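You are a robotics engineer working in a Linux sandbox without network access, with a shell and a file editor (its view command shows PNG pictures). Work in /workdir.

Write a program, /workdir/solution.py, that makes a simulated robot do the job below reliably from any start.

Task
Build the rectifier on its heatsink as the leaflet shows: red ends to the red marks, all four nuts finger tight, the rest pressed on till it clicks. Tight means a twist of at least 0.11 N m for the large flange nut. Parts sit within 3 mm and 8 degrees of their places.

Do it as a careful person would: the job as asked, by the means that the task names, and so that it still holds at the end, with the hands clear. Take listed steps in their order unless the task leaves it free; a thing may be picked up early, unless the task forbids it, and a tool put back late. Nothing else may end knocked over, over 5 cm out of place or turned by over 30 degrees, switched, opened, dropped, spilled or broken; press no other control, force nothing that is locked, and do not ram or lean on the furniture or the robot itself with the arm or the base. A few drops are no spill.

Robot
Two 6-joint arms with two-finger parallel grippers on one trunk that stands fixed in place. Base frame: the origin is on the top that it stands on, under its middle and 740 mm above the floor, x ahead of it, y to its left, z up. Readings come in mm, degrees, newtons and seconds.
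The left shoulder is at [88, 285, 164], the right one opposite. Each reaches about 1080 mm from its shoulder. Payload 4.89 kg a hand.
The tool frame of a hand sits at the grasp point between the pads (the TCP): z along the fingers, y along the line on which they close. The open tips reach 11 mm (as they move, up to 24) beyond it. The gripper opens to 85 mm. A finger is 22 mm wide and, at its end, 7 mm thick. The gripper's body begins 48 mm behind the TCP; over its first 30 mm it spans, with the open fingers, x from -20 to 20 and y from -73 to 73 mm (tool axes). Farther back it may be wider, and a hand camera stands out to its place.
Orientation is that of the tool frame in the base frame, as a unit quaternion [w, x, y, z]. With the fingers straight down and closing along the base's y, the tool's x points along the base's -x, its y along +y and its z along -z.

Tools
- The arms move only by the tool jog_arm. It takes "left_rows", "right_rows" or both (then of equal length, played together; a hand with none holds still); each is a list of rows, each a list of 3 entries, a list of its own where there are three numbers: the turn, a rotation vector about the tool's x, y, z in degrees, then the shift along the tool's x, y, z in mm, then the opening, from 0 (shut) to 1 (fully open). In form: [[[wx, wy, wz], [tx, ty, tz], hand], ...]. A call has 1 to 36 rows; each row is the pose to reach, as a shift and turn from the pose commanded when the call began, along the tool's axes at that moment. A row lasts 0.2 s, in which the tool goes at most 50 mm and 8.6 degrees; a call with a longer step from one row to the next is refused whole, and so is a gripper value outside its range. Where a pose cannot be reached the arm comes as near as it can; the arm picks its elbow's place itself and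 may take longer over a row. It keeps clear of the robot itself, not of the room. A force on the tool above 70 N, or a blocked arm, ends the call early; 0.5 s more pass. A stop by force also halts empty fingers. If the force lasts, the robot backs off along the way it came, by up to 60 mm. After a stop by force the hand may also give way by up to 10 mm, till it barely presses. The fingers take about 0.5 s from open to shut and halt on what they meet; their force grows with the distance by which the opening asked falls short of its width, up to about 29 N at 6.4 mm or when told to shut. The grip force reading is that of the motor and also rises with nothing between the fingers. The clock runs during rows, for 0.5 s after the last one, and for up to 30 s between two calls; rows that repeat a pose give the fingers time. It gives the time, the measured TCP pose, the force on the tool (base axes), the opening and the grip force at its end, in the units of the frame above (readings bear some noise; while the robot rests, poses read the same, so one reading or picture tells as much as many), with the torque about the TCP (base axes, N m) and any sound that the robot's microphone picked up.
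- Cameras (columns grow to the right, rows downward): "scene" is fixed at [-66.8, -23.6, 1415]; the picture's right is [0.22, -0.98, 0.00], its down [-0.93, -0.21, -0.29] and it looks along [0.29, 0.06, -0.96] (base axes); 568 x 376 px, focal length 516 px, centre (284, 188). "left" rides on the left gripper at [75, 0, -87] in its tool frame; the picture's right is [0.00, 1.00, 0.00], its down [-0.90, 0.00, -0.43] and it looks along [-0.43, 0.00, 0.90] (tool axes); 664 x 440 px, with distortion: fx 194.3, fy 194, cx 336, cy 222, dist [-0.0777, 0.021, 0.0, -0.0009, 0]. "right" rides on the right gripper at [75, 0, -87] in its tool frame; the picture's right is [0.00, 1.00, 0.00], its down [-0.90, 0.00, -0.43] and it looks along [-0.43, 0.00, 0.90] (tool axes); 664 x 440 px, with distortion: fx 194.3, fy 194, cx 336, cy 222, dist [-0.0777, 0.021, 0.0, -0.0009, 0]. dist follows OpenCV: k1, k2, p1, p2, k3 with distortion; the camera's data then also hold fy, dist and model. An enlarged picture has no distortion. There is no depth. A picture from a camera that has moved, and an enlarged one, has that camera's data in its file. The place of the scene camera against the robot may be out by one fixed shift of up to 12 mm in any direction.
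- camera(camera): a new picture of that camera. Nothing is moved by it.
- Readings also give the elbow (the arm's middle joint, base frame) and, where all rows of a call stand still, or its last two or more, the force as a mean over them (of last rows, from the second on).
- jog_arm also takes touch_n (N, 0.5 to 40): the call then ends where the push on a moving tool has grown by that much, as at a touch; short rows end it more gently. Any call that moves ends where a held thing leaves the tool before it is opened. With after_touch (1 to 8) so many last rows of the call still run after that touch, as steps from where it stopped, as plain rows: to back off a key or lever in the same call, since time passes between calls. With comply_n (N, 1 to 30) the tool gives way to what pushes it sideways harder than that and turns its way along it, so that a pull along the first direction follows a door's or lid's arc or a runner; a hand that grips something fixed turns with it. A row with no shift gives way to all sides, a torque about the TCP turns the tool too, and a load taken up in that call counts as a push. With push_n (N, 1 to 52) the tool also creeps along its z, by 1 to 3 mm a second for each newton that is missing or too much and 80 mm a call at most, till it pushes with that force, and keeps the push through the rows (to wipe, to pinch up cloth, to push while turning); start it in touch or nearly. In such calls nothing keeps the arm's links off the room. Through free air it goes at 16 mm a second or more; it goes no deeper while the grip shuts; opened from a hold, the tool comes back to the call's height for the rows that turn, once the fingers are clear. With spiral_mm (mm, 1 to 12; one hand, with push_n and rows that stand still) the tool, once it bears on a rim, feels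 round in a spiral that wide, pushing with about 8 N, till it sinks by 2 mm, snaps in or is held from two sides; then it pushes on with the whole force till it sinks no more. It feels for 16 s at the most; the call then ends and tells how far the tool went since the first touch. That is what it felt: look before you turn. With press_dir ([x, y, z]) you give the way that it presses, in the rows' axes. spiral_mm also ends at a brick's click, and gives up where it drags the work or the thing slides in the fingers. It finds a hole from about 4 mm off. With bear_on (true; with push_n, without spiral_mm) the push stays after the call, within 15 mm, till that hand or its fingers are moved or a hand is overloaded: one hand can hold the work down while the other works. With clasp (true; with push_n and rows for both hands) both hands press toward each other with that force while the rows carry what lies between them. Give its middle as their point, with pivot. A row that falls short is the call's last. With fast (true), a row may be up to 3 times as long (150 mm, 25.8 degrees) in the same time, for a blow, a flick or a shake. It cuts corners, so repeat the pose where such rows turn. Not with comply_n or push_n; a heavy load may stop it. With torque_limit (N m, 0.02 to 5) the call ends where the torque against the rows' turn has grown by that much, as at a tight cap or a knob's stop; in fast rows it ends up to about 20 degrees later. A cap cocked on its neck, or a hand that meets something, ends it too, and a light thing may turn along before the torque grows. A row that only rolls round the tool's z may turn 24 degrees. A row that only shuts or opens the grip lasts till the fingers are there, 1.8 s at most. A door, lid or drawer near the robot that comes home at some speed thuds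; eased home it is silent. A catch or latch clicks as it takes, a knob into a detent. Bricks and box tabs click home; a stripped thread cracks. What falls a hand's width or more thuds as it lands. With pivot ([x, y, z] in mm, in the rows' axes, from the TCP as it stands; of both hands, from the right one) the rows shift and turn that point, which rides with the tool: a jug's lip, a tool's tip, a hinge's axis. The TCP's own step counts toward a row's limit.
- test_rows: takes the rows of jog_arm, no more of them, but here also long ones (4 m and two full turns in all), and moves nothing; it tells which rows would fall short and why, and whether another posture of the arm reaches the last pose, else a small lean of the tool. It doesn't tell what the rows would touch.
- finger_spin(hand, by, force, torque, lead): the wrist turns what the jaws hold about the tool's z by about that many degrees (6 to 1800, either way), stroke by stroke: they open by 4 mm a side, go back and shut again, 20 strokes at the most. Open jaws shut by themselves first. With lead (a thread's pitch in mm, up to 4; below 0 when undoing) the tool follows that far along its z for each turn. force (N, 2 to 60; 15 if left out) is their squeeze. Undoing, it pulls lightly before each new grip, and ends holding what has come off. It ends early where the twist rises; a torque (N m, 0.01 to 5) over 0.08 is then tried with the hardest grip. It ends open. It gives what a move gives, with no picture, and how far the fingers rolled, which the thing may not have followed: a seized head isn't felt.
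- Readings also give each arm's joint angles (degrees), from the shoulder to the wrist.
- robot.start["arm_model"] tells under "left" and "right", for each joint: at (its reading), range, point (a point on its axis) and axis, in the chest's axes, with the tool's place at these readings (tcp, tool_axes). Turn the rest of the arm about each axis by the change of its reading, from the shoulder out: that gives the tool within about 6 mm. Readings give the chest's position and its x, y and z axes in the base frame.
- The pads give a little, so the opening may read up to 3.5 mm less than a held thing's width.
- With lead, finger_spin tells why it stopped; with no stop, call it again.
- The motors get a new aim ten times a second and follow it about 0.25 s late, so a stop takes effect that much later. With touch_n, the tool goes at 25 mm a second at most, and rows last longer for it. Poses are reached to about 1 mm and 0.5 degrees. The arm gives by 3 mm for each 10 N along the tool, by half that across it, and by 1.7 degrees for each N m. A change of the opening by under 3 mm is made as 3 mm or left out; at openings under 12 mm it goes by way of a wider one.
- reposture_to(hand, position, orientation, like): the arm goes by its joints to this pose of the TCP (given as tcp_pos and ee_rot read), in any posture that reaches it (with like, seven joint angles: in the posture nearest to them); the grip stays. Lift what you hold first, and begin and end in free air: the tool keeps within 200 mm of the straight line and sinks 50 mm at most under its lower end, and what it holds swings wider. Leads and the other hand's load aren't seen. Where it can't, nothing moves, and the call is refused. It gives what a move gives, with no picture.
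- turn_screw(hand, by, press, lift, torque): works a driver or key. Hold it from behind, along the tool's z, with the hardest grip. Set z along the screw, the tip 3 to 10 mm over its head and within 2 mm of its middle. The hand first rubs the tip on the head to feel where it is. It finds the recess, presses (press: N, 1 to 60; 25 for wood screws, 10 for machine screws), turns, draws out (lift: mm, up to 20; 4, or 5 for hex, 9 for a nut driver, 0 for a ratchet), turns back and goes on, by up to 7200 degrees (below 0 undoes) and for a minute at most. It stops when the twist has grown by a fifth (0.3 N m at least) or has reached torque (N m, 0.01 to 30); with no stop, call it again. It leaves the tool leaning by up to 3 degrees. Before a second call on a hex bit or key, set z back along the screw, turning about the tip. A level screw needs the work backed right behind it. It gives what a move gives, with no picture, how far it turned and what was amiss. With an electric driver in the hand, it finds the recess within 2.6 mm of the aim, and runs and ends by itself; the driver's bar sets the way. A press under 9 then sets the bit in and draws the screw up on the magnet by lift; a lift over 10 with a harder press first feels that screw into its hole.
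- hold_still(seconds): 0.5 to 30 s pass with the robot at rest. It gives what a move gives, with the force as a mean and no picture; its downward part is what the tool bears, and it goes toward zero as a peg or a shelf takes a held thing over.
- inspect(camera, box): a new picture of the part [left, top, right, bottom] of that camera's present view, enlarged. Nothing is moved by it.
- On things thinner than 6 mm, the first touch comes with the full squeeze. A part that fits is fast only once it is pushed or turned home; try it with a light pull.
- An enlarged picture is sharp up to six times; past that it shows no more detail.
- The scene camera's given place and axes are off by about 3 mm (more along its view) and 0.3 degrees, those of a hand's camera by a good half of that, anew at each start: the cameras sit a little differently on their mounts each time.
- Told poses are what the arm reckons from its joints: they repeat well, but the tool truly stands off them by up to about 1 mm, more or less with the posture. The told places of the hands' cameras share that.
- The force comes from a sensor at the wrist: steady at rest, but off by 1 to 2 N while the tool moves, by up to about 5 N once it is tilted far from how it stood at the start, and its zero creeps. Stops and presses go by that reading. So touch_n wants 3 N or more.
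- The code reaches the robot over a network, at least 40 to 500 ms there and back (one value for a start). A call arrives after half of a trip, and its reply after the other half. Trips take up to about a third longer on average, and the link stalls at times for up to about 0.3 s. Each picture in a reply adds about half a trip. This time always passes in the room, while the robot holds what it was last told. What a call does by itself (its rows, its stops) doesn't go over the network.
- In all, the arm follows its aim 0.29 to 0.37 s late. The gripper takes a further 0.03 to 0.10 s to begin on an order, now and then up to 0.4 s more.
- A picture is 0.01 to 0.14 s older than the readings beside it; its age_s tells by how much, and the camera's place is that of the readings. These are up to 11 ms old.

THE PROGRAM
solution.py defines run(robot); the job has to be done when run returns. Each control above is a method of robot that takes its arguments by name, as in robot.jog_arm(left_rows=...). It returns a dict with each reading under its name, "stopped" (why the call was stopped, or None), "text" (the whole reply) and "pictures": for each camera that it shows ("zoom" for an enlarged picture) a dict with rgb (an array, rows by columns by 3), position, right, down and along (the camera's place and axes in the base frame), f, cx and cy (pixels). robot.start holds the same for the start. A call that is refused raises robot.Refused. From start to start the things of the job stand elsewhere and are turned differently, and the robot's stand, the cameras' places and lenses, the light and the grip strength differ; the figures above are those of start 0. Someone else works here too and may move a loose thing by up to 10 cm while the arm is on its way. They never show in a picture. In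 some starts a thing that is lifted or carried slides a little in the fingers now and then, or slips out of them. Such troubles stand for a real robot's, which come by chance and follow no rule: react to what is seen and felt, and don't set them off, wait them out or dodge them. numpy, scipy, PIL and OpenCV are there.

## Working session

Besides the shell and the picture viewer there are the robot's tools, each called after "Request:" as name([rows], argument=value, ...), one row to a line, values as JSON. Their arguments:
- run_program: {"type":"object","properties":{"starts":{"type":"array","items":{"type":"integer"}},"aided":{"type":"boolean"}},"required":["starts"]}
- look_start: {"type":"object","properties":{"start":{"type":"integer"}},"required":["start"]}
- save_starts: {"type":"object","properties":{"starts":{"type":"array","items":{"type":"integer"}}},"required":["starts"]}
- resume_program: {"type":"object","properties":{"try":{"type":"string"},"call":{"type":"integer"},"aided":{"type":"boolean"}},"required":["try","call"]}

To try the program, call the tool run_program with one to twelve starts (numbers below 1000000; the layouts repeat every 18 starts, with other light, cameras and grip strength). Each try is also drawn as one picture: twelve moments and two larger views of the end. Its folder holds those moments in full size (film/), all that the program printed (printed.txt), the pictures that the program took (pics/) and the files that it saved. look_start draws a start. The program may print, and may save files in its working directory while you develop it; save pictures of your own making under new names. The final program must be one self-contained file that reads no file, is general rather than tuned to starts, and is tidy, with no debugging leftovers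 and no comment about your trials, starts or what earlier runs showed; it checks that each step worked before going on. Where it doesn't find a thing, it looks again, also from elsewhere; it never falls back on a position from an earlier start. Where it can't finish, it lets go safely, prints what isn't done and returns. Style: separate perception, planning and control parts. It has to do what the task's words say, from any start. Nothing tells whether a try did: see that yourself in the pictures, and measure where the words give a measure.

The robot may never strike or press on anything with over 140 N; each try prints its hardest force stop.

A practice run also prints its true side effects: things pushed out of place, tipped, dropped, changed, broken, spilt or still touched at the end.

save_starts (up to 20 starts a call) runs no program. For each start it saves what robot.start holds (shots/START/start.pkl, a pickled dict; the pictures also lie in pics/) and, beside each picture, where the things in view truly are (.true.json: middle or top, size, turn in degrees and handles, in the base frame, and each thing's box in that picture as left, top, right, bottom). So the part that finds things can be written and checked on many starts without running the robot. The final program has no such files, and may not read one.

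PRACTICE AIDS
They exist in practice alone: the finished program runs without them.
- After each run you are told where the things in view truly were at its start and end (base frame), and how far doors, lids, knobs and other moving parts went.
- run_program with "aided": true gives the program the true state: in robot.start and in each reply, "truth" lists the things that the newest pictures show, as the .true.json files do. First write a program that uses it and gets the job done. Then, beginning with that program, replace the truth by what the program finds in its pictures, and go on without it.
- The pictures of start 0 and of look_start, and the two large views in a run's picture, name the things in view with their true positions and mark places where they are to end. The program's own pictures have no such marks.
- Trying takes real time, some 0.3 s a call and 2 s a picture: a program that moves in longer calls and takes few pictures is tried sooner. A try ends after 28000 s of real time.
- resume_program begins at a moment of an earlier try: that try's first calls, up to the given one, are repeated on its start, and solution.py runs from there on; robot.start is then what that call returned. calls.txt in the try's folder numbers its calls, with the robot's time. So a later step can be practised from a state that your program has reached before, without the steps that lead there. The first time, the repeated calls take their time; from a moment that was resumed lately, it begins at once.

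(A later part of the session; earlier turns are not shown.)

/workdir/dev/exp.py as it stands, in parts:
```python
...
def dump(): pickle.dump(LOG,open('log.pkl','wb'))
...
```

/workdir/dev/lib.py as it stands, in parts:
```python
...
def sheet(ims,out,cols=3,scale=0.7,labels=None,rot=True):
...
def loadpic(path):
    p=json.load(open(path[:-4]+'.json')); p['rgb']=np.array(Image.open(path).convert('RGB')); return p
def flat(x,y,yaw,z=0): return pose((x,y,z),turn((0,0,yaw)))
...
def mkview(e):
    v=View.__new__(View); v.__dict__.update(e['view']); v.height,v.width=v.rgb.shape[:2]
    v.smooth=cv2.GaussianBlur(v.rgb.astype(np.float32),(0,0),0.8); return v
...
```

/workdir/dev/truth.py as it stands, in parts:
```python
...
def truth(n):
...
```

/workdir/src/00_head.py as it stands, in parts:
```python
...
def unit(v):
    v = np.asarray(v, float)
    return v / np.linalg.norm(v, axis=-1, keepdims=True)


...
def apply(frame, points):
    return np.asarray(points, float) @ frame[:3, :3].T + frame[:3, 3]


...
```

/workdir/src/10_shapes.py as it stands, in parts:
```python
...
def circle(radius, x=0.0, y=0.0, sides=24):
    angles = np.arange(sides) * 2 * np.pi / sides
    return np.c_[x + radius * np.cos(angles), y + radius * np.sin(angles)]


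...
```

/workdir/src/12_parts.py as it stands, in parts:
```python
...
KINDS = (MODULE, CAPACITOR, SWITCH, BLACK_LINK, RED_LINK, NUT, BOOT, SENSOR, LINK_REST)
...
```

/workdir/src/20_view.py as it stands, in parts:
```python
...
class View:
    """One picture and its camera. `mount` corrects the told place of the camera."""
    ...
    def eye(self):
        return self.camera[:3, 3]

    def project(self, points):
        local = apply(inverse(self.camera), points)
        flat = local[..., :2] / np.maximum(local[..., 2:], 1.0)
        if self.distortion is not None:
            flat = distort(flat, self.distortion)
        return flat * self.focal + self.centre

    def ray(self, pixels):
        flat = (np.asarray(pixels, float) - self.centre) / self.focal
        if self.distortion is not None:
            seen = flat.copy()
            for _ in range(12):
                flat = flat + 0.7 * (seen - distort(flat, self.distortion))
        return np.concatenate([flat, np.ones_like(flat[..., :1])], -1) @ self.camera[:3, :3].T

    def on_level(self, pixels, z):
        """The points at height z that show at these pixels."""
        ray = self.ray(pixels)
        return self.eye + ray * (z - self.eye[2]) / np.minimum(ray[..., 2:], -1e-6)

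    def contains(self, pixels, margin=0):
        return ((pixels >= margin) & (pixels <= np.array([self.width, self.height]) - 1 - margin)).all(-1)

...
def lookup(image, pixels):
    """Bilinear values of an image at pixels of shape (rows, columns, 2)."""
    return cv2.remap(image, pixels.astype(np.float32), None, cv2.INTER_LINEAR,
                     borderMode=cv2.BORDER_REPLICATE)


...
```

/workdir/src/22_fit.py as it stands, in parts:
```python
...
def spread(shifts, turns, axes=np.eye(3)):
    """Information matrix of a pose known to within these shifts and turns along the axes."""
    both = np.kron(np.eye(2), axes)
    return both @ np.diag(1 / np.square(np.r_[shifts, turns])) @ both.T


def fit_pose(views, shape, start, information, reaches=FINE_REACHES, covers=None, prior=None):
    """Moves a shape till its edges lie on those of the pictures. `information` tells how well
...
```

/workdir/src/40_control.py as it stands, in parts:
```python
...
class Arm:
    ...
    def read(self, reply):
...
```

View /workdir/v/a.png

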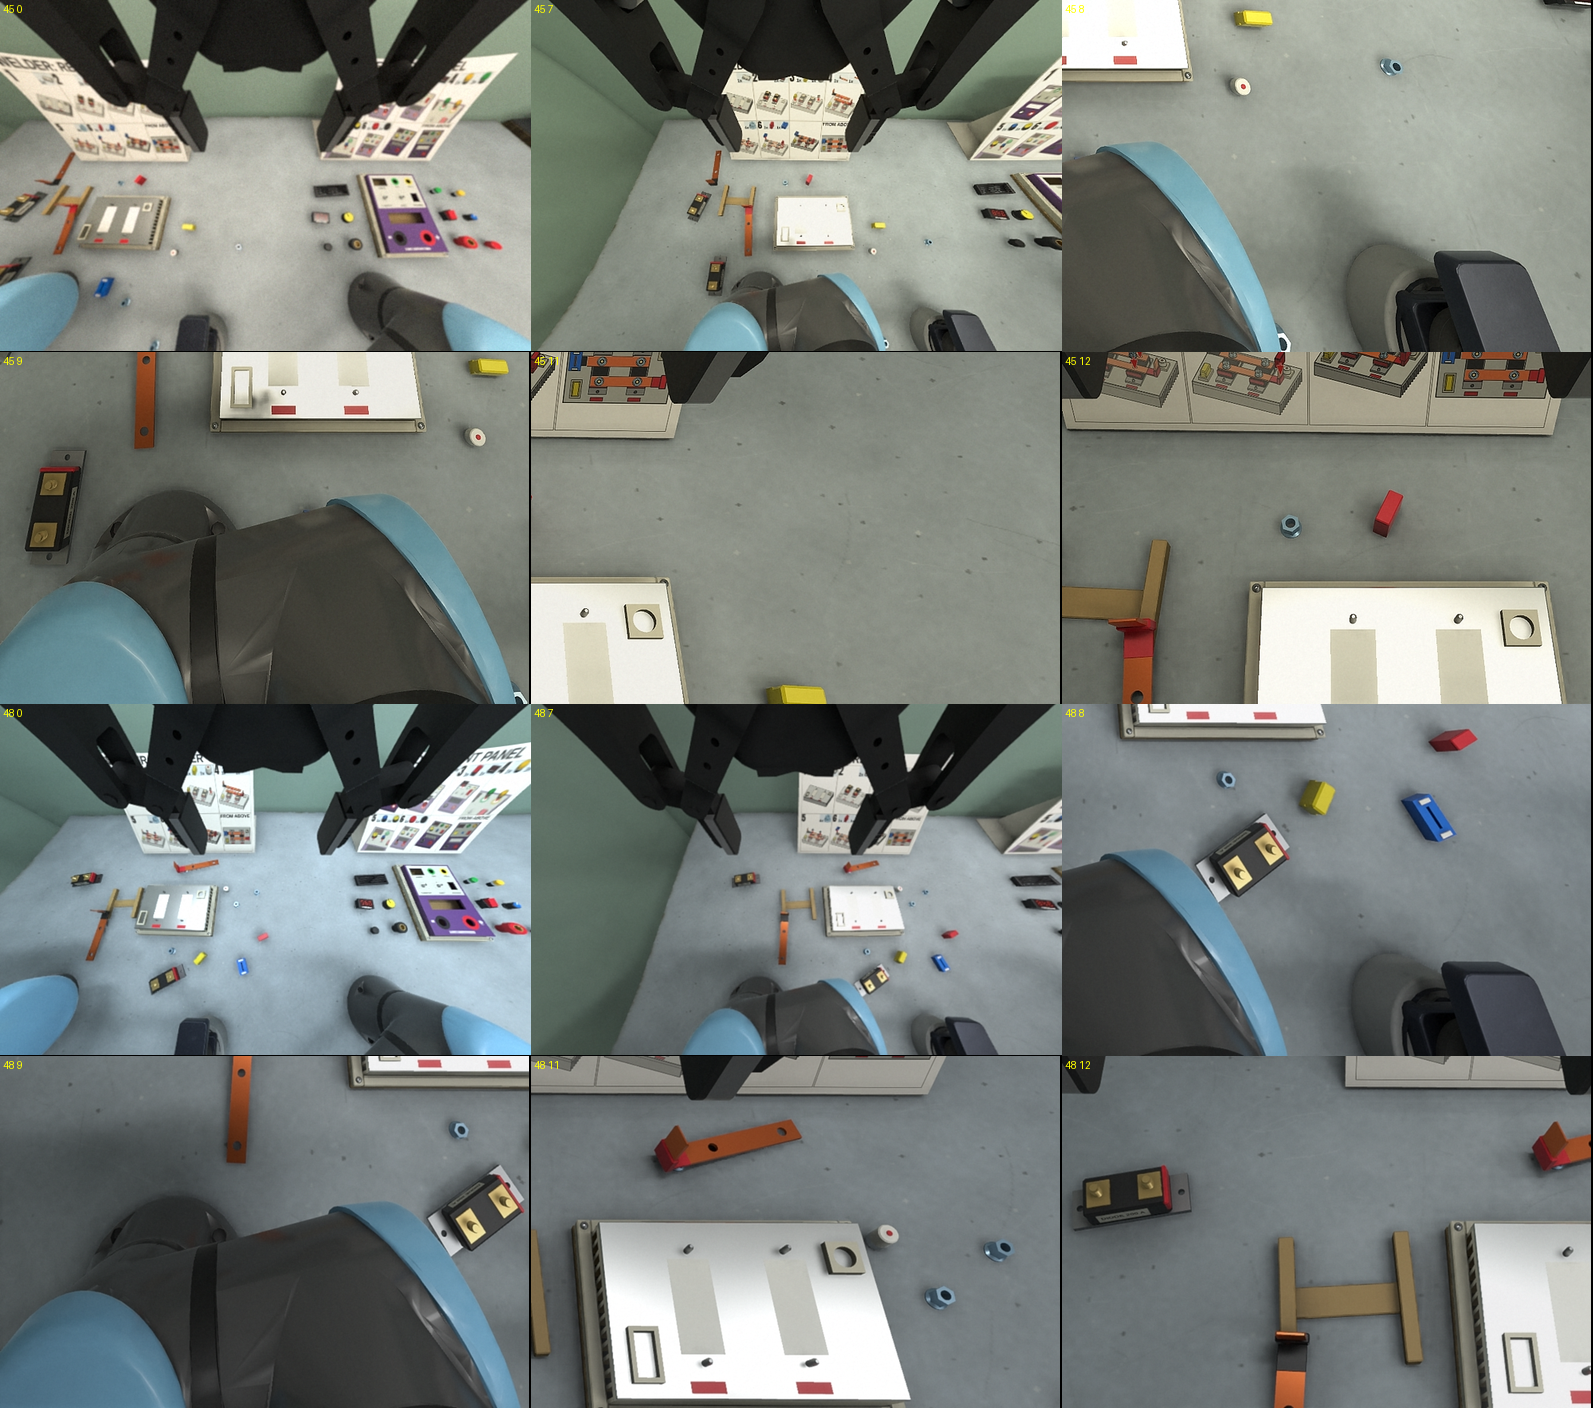

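```bash
cd /workdir && python3 - <<'EOF'
exec(open('/workdir/dev/lib.py').read())
exec(open('/workdir/dev/truth.py').read().split("if __name__")[0])
ims=[];lab=[]
for s in range(36):
    p=loadpic(f'shots/{s}/pics/000_scene.png'); v=View(p)
    H=[t for t in truth(s) if 'heatsink' in t['name']][0]['centre']
    P=np.array([(-140,420,100),(-140,420,230),(-300,420,230),(-300,600,230)])
    px=v.project(P)
    if v.contains(px[:3],5).all():
        im=v.rgb.copy()
        for q in px: cv2.circle(im,tuple(q.round().astype(int)),3,(255,0,0),-1)
        ims.append(im); lab.append(f'{s} H={H[:2]} eye={v.eye.round()}')
print(lab)
sheet(ims[:9],'a.png',cols=3,scale=0.8,labels=lab,rot=False)
EOF
```

```text
['5 H=[315.0, 125.0] eye=[  65.  -42. 1120.]', '7 H=[215.0, 25.0] eye=[ -66.  -32. 1070.]', '8 H=[315.0, 325.0] eye=[  -0.   74. 1034.]', '9 H=[265.0, 275.0] eye=[-114.   55.  837.]', '15 H=[265.0, 175.0] eye=[  40.  -80. 1060.]', '23 H=[315.0, 125.0] eye=[  66. -714.  525.]', '25 H=[215.0, 25.0] eye=[ -16.   54. 1092.]', '26 H=[315.0, 325.0] eye=[-288. -288. 1122.]', '27 H=[265.0, 275.0] eye=[  30. -186.  952.]', '33 H=[265.0, 175.0] eye=[-297. -453.  768.]']
```

View /workdir/v/a.png

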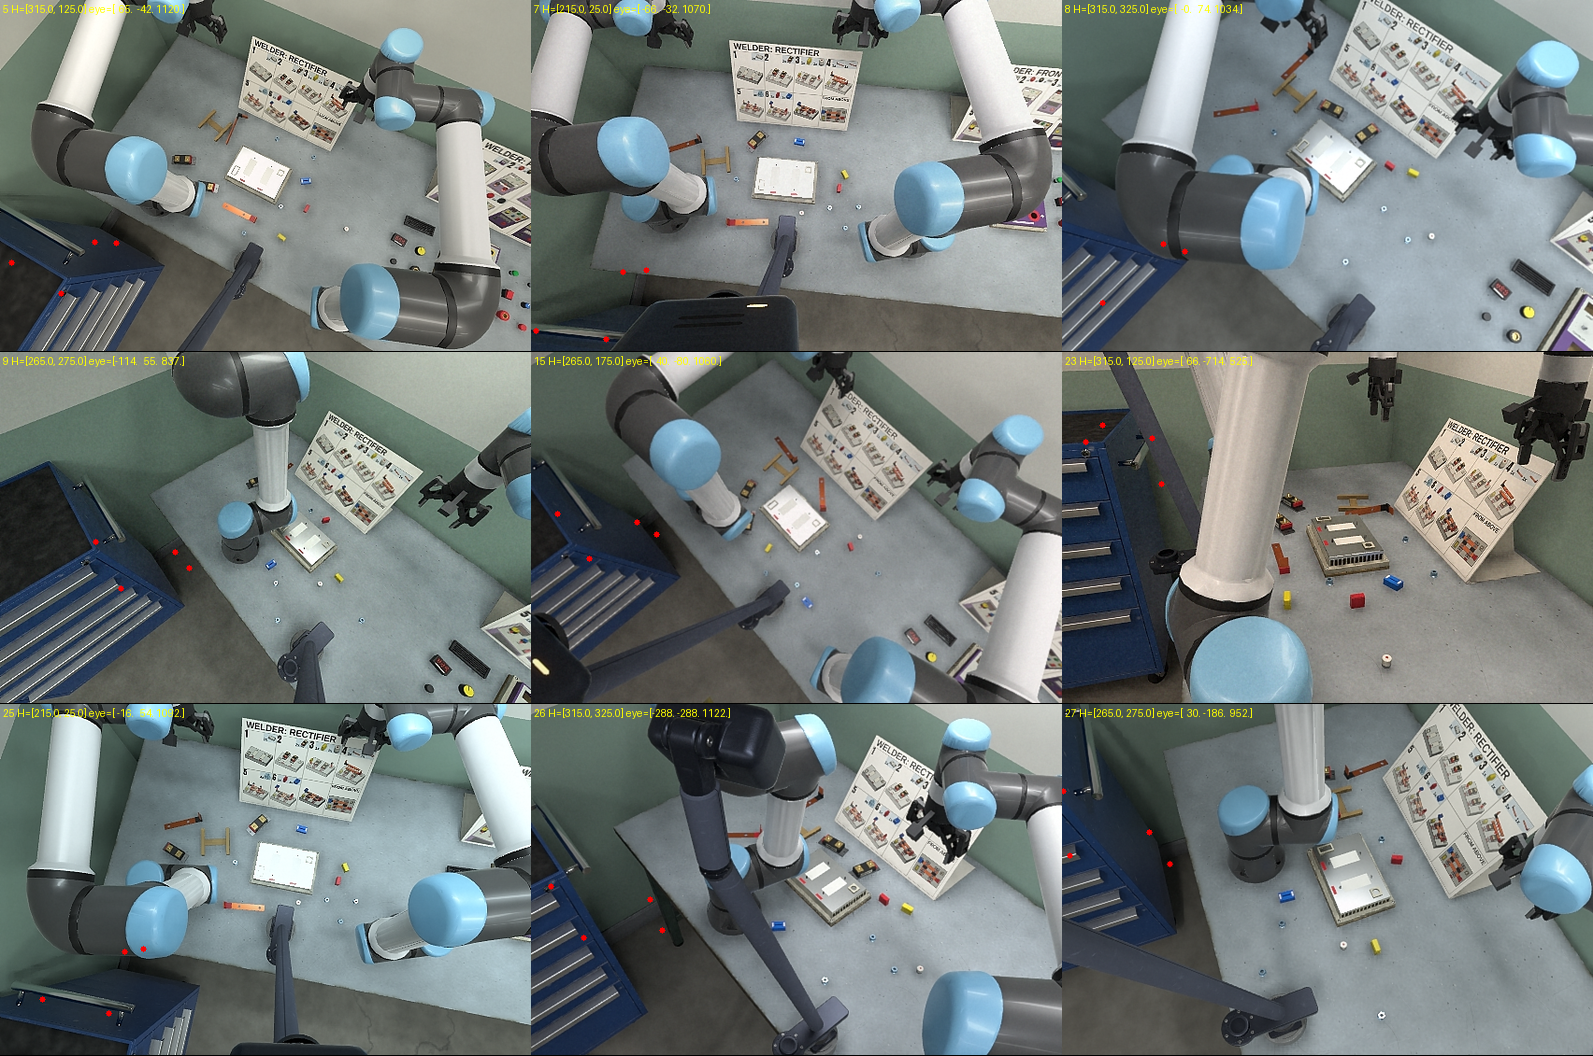

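```bash
cd /workdir && python3 - <<'EOF'
exec(open('/workdir/dev/lib.py').read())
exec(open('/workdir/dev/truth.py').read().split("if __name__")[0])
rays=[]
for s,px in ((5,(62,283)),(9,(99,202)),(15,(67,187))):
    p=loadpic(f'shots/{s}/pics/000_scene.png'); v=View(p)
    H=np.array([t for t in truth(s) if 'heatsink' in t['name']][0]['centre']); H[2]=0
    sc=min(531/v.width,352/v.height)
    rays.append((v.eye-H,unit(v.ray(np.array(px)/sc))))
A=sum(np.eye(3)-np.outer(d,d) for o,d in rays); b=sum((np.eye(3)-np.outer(d,d))@o for o,d in rays)
P=np.linalg.solve(A,b); print(P,[np.linalg.norm(np.cross(P-o,d)) for o,d in rays])
ims=[];lab=[]
for s in (5,7,9,15,23,25):
    p=loadpic(f'shots/{s}/pics/000_scene.png'); v=View(p)
    H=np.array([t for t in truth(s) if 'heatsink' in t['name']][0]['centre']); H[2]=0
    im=v.rgb.copy()
    for a,b in ((P,P+[0,450,0]),(P,P-[400,0,0]),(P,P-[0,0,900])):
        q=v.project(np.linspace(a,b,30)+H)
        for k in q: cv2.circle(im,tuple(k.round().astype(int)),1,(255,0,0),-1)
    ims.append(im); lab.append(s)
sheet(ims[:9],'a.png',cols=3,scale=0.8,labels=lab,rot=False)
EOF
```

```text
[-582.87  332.93  163.81] [np.float64(32.097438059388516), np.float64(10.408212274980452), np.float64(42.140624410223)]
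```

View /workdir/v/a.png

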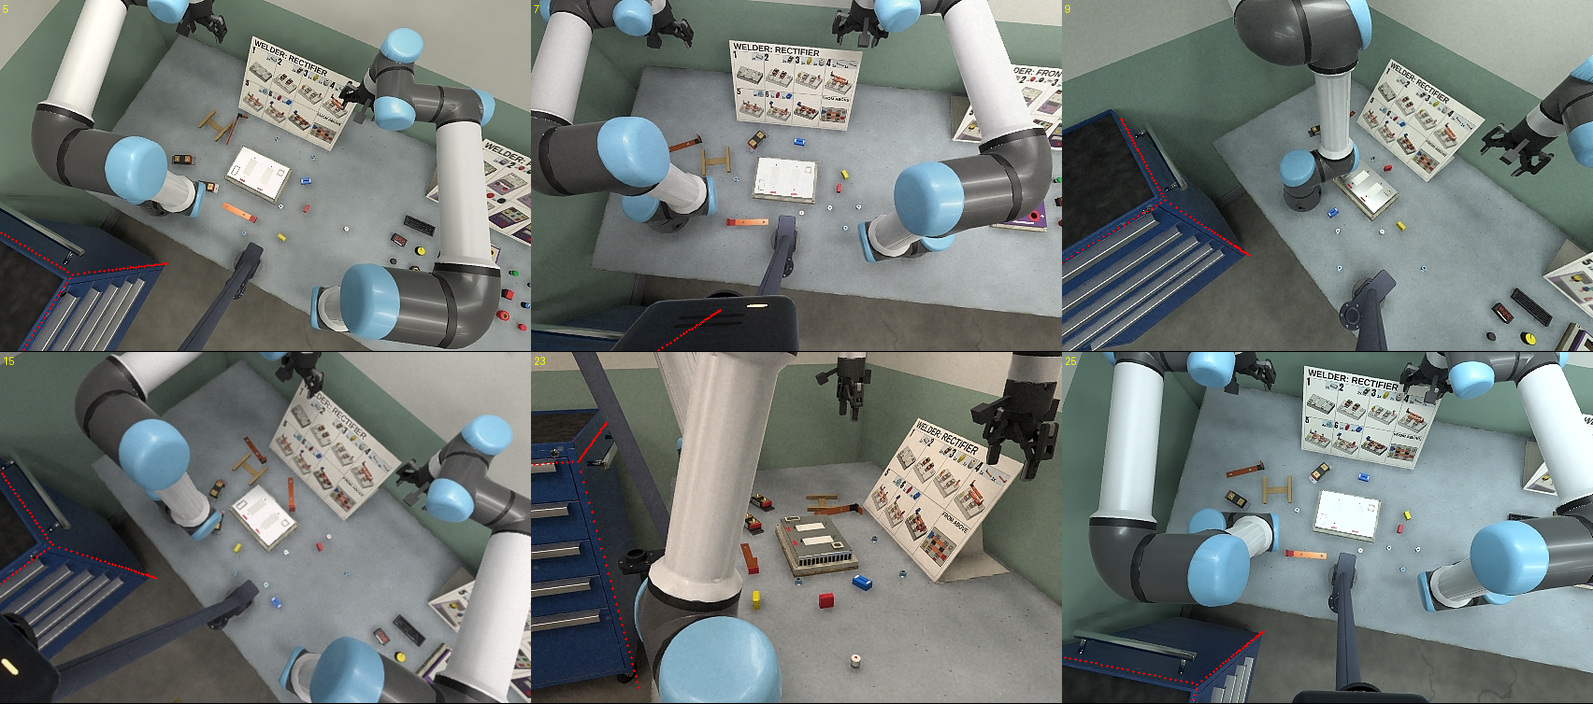

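```bash
cd /workdir && cat > src/24_plan.py <<'EOF'
class PlanView(View):
    """Pictures taken from one place, joined into one that looks straight down on a part of the
    bench. The first picture takes in all the others and sets their brightness."""

    def __init__(self, views, low, high, pixel_size):
        first = views[0]
        columns, rows = np.ceil((np.asarray(high) - low) / pixel_size).astype(int)
        focal = first.eye[2] / pixel_size
        super().__init__({"rgb": np.zeros((rows, columns, 3), np.float32), "position": first.eye,
                          "right": X, "down": -Y, "along": -Z, "f": focal,
                          "cx": (first.eye[0] - low[0]) / pixel_size,
                          "cy": (high[1] - first.eye[1]) / pixel_size},
                         tool=first.tool, opening=first.opening)
        self.pixel_size = pixel_size
        self.ground = self.on_level(np.dstack(np.meshgrid(np.arange(columns), np.arange(rows))), 0.0)
        total = np.zeros((rows, columns), np.float32)
        for view in views:
            pixels = view.project(self.ground).astype(np.float32)
            colours = lookup(view.rgb.astype(np.float32), pixels)
            inside = np.minimum(pixels, np.float32([view.width - 1, view.height - 1]) - pixels).min(2)
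            weight = np.clip(inside / 12, 0, 1)
            if view is first:
                reference, weight = colours, weight * 1e-3
            else:
                usable = ((weight > 0) & (np.minimum(colours, reference).min(2) > 35)
                          & (np.maximum(colours, reference).max(2) < 240))
                if usable.any():
                    colours = colours * np.median(reference[usable][::7] / colours[usable][::7], 0)
            self.rgb += colours * weight[..., None]
            total += weight
        self.rgb /= np.maximum(total, 1e-9)[..., None]
        self.smooth = cv2.GaussianBlur(self.rgb, (0, 0), 0.8)
        self.seen = total > 0
EOF
cat >> dev/lib.py <<'EOF'
exec(open('/workdir/dev/truth.py').read().split("if __name__")[0])
def surveylog(s): return pickle.load(open(glob.glob(f'/workdir/runs/01[56]_start{s}/log.pkl')[0],'rb'))
def plans(s,res=0.7):
    L=surveylog(s); out=[]
    for k,y in ((0,-130),(7,330)):
        out.append(PlanView([mkview(e) for e in L[k:k+7]],np.array([-30,y-400.]),np.array([570,y+400.]),res))
    return out
def u8(a): return np.clip(a,0,255).astype(np.uint8)
def true_pose(t,kind):
    T=flat(0,0,t['yaw']); c=np.array(t['centre'],float); m=kind.shape.middle.copy(); 
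    T[:3,3]=c-T[:3,:3]@m; T[2,3]=0 if c[2]<kind.shape.middle[2]+2 else T[2,3]
    return T
EOF
python3 - <<'EOF'
exec(open('/workdir/dev/lib.py').read())
ims=[]
for s in (45,48,43):
    t=time.time(); P=plans(s); print(time.time()-t)
    ims.append(np.vstack([np.rot90(u8(p.rgb)) for p in P[::-1]]))
im=np.hstack(ims); print(im.shape)
Image.fromarray(cv2.resize(im,None,fx=0.55,fy=0.55,interpolation=cv2.INTER_AREA)).save('v/a.png')
EOF
```

```text
3.0285043716430664
3.0064265727996826
2.8201048374176025
(1716, 3429, 3)
```

View /workdir/v/a.png

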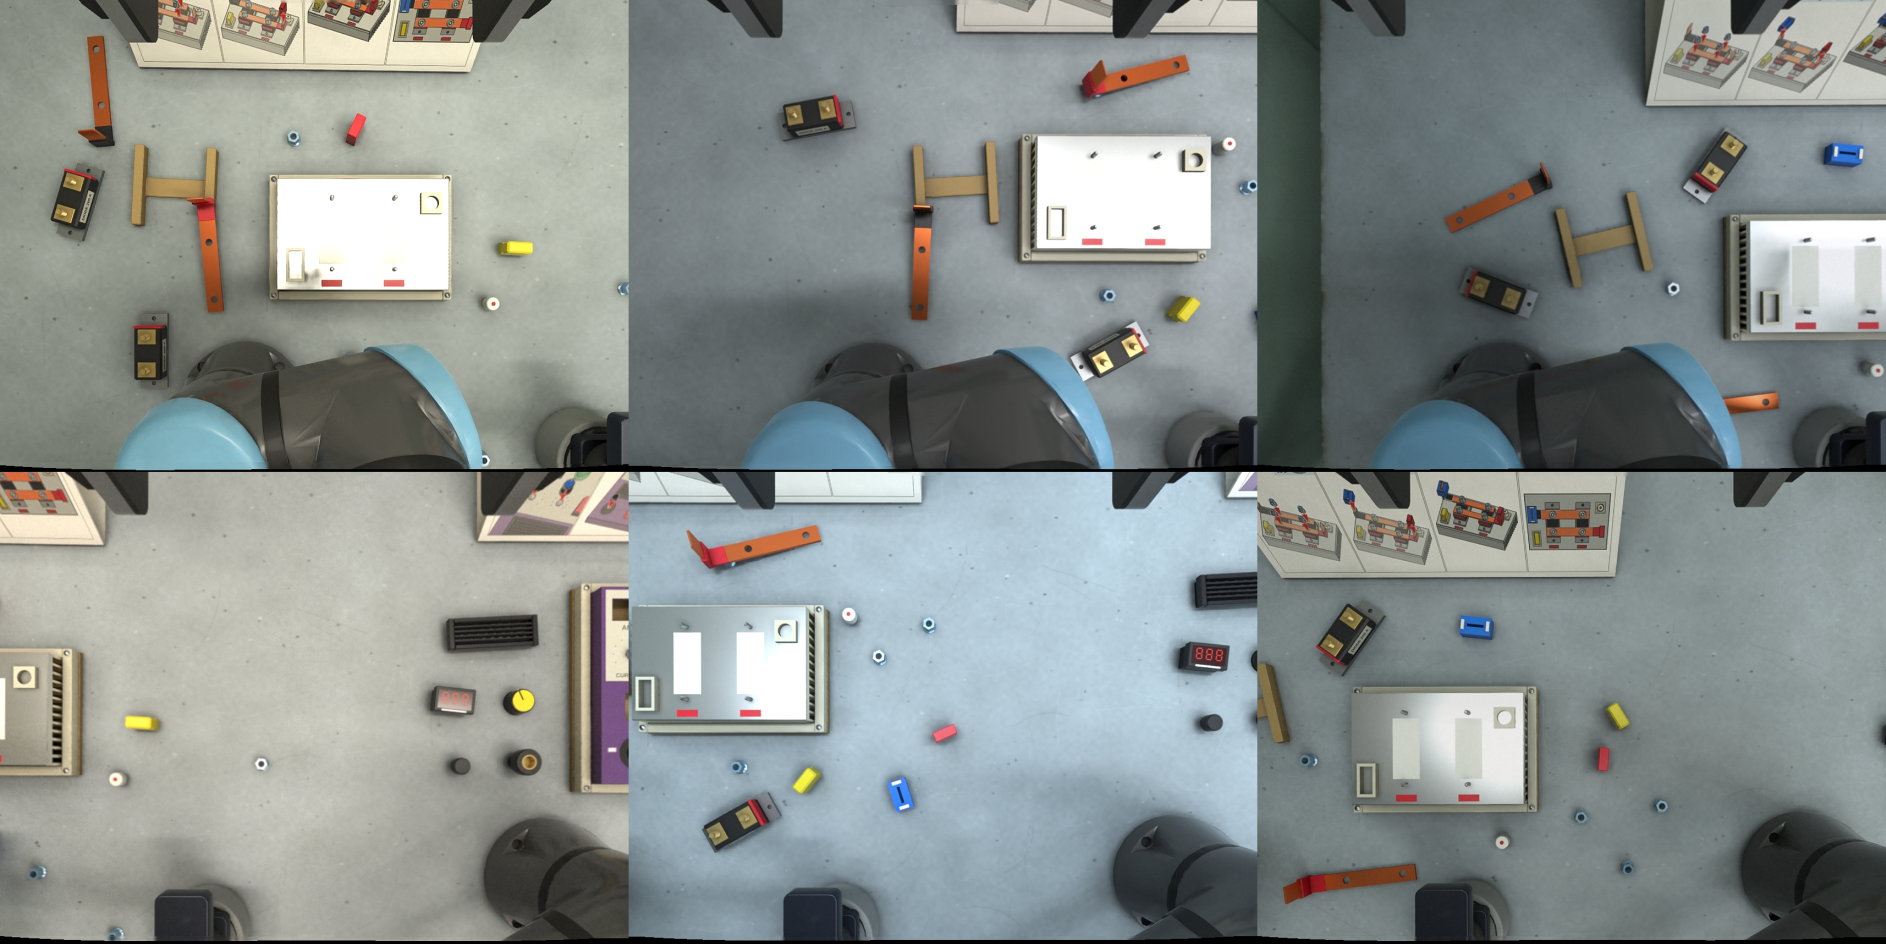

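```bash
cd /workdir && cat > src/24_plan.py <<'EOF'
class PlanView(View):
    """Pictures taken from one place, joined into one that looks straight down on a part of the
    bench. The first picture takes in all the others and sets their brightness."""

    def __init__(self, views, low, high, pixel_size):
        first = views[0]
        columns, rows = np.ceil((np.asarray(high) - low) / pixel_size).astype(int)
        super().__init__({"rgb": np.zeros((rows, columns, 3), np.float32), "position": first.eye,
                          "right": X, "down": -Y, "along": -Z, "f": first.eye[2] / pixel_size,
                          "cx": (first.eye[0] - low[0]) / pixel_size,
                          "cy": (high[1] - first.eye[1]) / pixel_size},
                         tool=first.tool, opening=first.opening)
        self.pixel_size = pixel_size
        coarse = self.on_level(8.0 * pixel_grid(columns // 8 + 2, rows // 8 + 2), 0.0)
        fine = pixel_grid(columns, rows) / 8
        total = np.zeros((rows, columns), np.float32)
        for view in views:
            pixels = lookup(view.project(coarse).astype(np.float32), fine)
            colours = lookup(view.rgb.astype(np.float32), pixels)
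            inside = np.minimum(pixels, np.float32([view.width - 1, view.height - 1]) - pixels)
            weight = np.clip(np.minimum(inside[..., 0], inside[..., 1]) / 12, 0, 1)
            samples = colours[::6, ::6]
            if view is first:
                reference, weight = samples, weight * 1e-3
            else:
                usable = ((weight[::6, ::6] > 0) & (np.minimum(samples, reference).min(2) > 35)
                          & (np.maximum(samples, reference).max(2) < 240))
                if usable.any():
                    colours = colours * np.median(reference[usable] / samples[usable], 0)
            self.rgb += colours * weight[..., None]
            total += weight
        self.rgb /= np.maximum(total, 1e-9)[..., None]
        self.smooth = cv2.GaussianBlur(self.rgb, (0, 0), 0.8)
        self.seen = total > 0


def pixel_grid(columns, rows):
    return np.dstack(np.meshgrid(np.arange(columns, dtype=np.float32), np.arange(rows, dtype=np.float32)))


def fill(image, pixels, value):
    """Paints the convex outline of some pixels."""
    corners = cv2.convexHull(np.round(np.clip(pixels, -2e4, 2e4) * 8).astype(np.int32))
    cv2.fillConvexPoly(image, corners, value, shift=3)


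def bench_colour(rgb, usable):
    """The colour of the bare bench at every pixel, shadows and all."""
    small = cv2.resize(rgb, None, fx=0.125, fy=0.125, interpolation=cv2.INTER_AREA)
    usable = cv2.resize(usable.astype(np.float32), small.shape[1::-1], interpolation=cv2.INTER_AREA) > 0.9
    logs = np.log(small + 4)
    tint = logs - logs.mean(2, keepdims=True)
    usable &= (np.abs(tint).max(2) < 0.25) & (small.min(2) > 25) & (small.max(2) < 250)
    if not usable.any():
        return np.full_like(rgb, 128)
    samples = np.c_[tint[usable] / 0.025, logs[usable].mean(1) / 0.25]
    tried = samples[::len(samples) // 60 + 1]
    centre = tried[np.argmax((np.linalg.norm(tried[:, None] - samples, axis=2) < 1).sum(1))]
    usable &= np.linalg.norm(tint / 0.025 - centre[:3], axis=2) < 2.6
    field = np.broadcast_to(np.median(logs[usable], 0), logs.shape)
    for blur, tolerance in ((14, 0.7), (6, 0.3), (3, 0.14)):
        weight = (usable & (np.abs((logs - field).mean(2)) < tolerance)).astype(np.float32)
        field = field + (cv2.GaussianBlur((logs - field) * weight[..., None], (0, 0), blur)
                         / (cv2.GaussianBlur(weight, (0, 0), blur)[..., None] + 0.02))
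    return cv2.resize(np.exp(field) - 4, rgb.shape[1::-1], interpolation=cv2.INTER_LINEAR)
EOF
cat > dev/c1.py <<'EOF'
exec(open('/workdir/dev/lib.py').read())
S={}; ims=[]
for s in range(36,54):
    for P in plans(s):
        B=bench_colour(P.smooth,P.seen); N=(P.smooth+4)/(B+4)
        if s in (45,48,43,36,39,52): ims.append(np.rot90(u8(N*128)))
        for t in truth(s):
            ks=[k for k in KINDS if k.name==t['name']]
            if not ks or t['tilt'] or t['centre'][2]>23: continue
            k=ks[0]; T=true_pose(t,k)
            if not P.contains(P.project(apply(T,k.shape.hull)),3).all(): continue
            f=fit_pose([P],k.shape,T,spread([3,3,.1],[.1,.1,2]),(6,4,3,2))
            if f.share<0.6: continue
            lab=np.zeros(P.rgb.shape[:2],np.uint8); names=[None]
            for so in sorted(k.shape.solids,key=lambda so:so.points[:,2].mean()):
                names.append(so.colour); fill(lab,P.project(apply(f.pose,so.points)),len(names)-1)
            for c in set(names[1:]):
                m=cv2.erode(np.isin(lab,[i for i,n in enumerate(names) if n==c and i]).astype(np.uint8),np.ones((3,3)))>0
                if m.any(): S.setdefault((k.name,c),[]).append(N[m])
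pickle.dump(S,open('dev/cols.pkl','wb'))
im=np.vstack([np.hstack(ims[i:i+4]) for i in (0,4,8)])
Image.fromarray(cv2.resize(im,None,fx=0.4,fy=0.4,interpolation=cv2.INTER_AREA)).save('v/a.png')
for key,v in S.items():
    L=np.log(np.vstack(v)); f=np.c_[L[:,0]-L[:,1],L[:,2]-L[:,1],L.max(1)]
    med=np.array([np.median(np.c_[np.log(x[:,0]/x[:,1]),np.log(x[:,2]/x[:,1]),np.log(x.max(1))],0) for x in v])
    print(key,len(v),'\n   px 5/50/95',*np.percentile(f,[5,50,95],axis=0).T,'   medians min/max',*np.c_[med.min(0),med.max(0)])
EOF
time python3 dev/c1.py
```

```text
('large flange nut', 'steel') 53 
   px 5/50/95 [-0.23 -0.14  0.02] [-0.01  0.09  0.14] [-0.84 -0.12  0.47]    medians min/max [-0.18 -0.  ] [0.01 0.12] [-0.28  0.35]
('terminal boot', 'red') 21 
   px 5/50/95 [0.6  0.96 1.35] [0.02 0.06 0.14] [-0.47  0.29  0.43]    medians min/max [0.78 1.24] [0.02 0.12] [-0.16  0.41]
('current sensor', 'blue') 16 
   px 5/50/95 [-0.87 -0.52 -0.19] [0.32 0.52 0.64] [-0.71  0.27  0.39]    medians min/max [-0.79 -0.21] [0.33 0.59] [-0.06  0.38]
('current sensor', 'white') 16 
   px 5/50/95 [-0.34  0.03  0.06] [-0.06 -0.    0.44] [-0.06  0.43  0.53]    medians min/max [-0.28  0.06] [-0.04  0.42] [0.12 0.51]
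('thermal switch', None) 12 
   px 5/50/95 [-0.03 -0.02  0.01] [-0.01  0.01  0.03] [-0.75 -0.61 -0.52]    medians min/max [-0.02  0.01] [-0.02  0.02] [-0.71 -0.54]
('thermal switch', 'red') 14 
   px 5/50/95 [0.44 0.77 1.11] [-0.04 -0.    0.06] [0.2  0.28 0.35]    medians min/max [0.55 0.98] [-0.04  0.02] [0.21 0.33]
('thermal switch', 'white') 14 
   px 5/50/95 [0.02 0.05 0.07] [-0.07 -0.05 -0.04] [-0.38  0.41  0.52]    medians min/max [0.03 0.06] [-0.06 -0.04] [0.25 0.52]
('snubber capacitor', 'yellow') 17 
   px 5/50/95 [0.07 0.11 0.13] [-1.46 -1.07 -0.56] [-0.39  0.36  0.49]    medians min/max [0.08 0.13] [-1.33 -0.83] [0.17 0.48]
('black sleeved link', 'black') 15 
   px 5/50/95 [-0.02  0.05  0.34] [-0.17 -0.03  0.01] [-2.12 -1.08 -0.6 ]    medians min/max [0.02 0.09] [-0.05 -0.01] [-1.43 -0.65]
('black sleeved link', 'copper') 15 
   px 5/50/95 [0.42 0.71 0.75] [-0.69 -0.61 -0.21] [-0.29  0.2   0.38]    medians min/max [0.69 0.73] [-0.68 -0.58] [0.   0.36]
('diode module', None) 31 
   px 5/50/95 [-0.02  0.04  0.07] [-0.03 -0.01  0.02] [-0.68  0.03  0.59]    medians min/max [0.01 0.1 ] [-0.03  0.02] [-0.55  0.63]
('diode module', 'black') 31 
   px 5/50/95 [-0.01  0.05  0.09] [-0.11 -0.02  0.01] [-1.3  -0.81 -0.25]    medians min/max [0.03 0.07] [-0.05 -0.01] [-1.15 -0.26]
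('diode module', 'red') 31 
   px 5/50/95 [0.3  0.99 1.37] [-0.07  0.05  0.14] [-0.64  0.09  0.35]    medians min/max [0.25 1.24] [-0.04  0.11] [-0.48  0.36]
('diode module', 'brass') 31 
   px 5/50/95 [0.07 0.19 0.22] [-0.52 -0.45 -0.25] [-0.15  0.24  0.71]    medians min/max [0.07 0.21] [-0.5  -0.13] [-0.07  0.74]
('link rest', 'wood') 20 
   px 5/50/95 [0.13 0.21 0.24] [-0.44 -0.38 -0.2 ] [-0.72  0.13  0.22]    medians min/max [0.19 0.22] [-0.41 -0.36] [0.11 0.18]
('red sleeved link', 'copper') 14 
   px 5/50/95 [0.02 0.68 0.77] [-0.68 -0.57 -0.04] [-0.24  0.23  0.68]    medians min/max [-0.    0.75] [-0.66 -0.07] [-0.07  0.66]
('red sleeved link', 'red') 14 
   px 5/50/95 [0.63 1.04 2.04] [-0.06  0.06  0.32] [-0.58  0.15  0.35]    medians min/max [0.65 1.69] [0.01 0.22] [-0.57  0.3 ]
real	0m19.270s
user	0m21.247s
sys	0m0.934s
```

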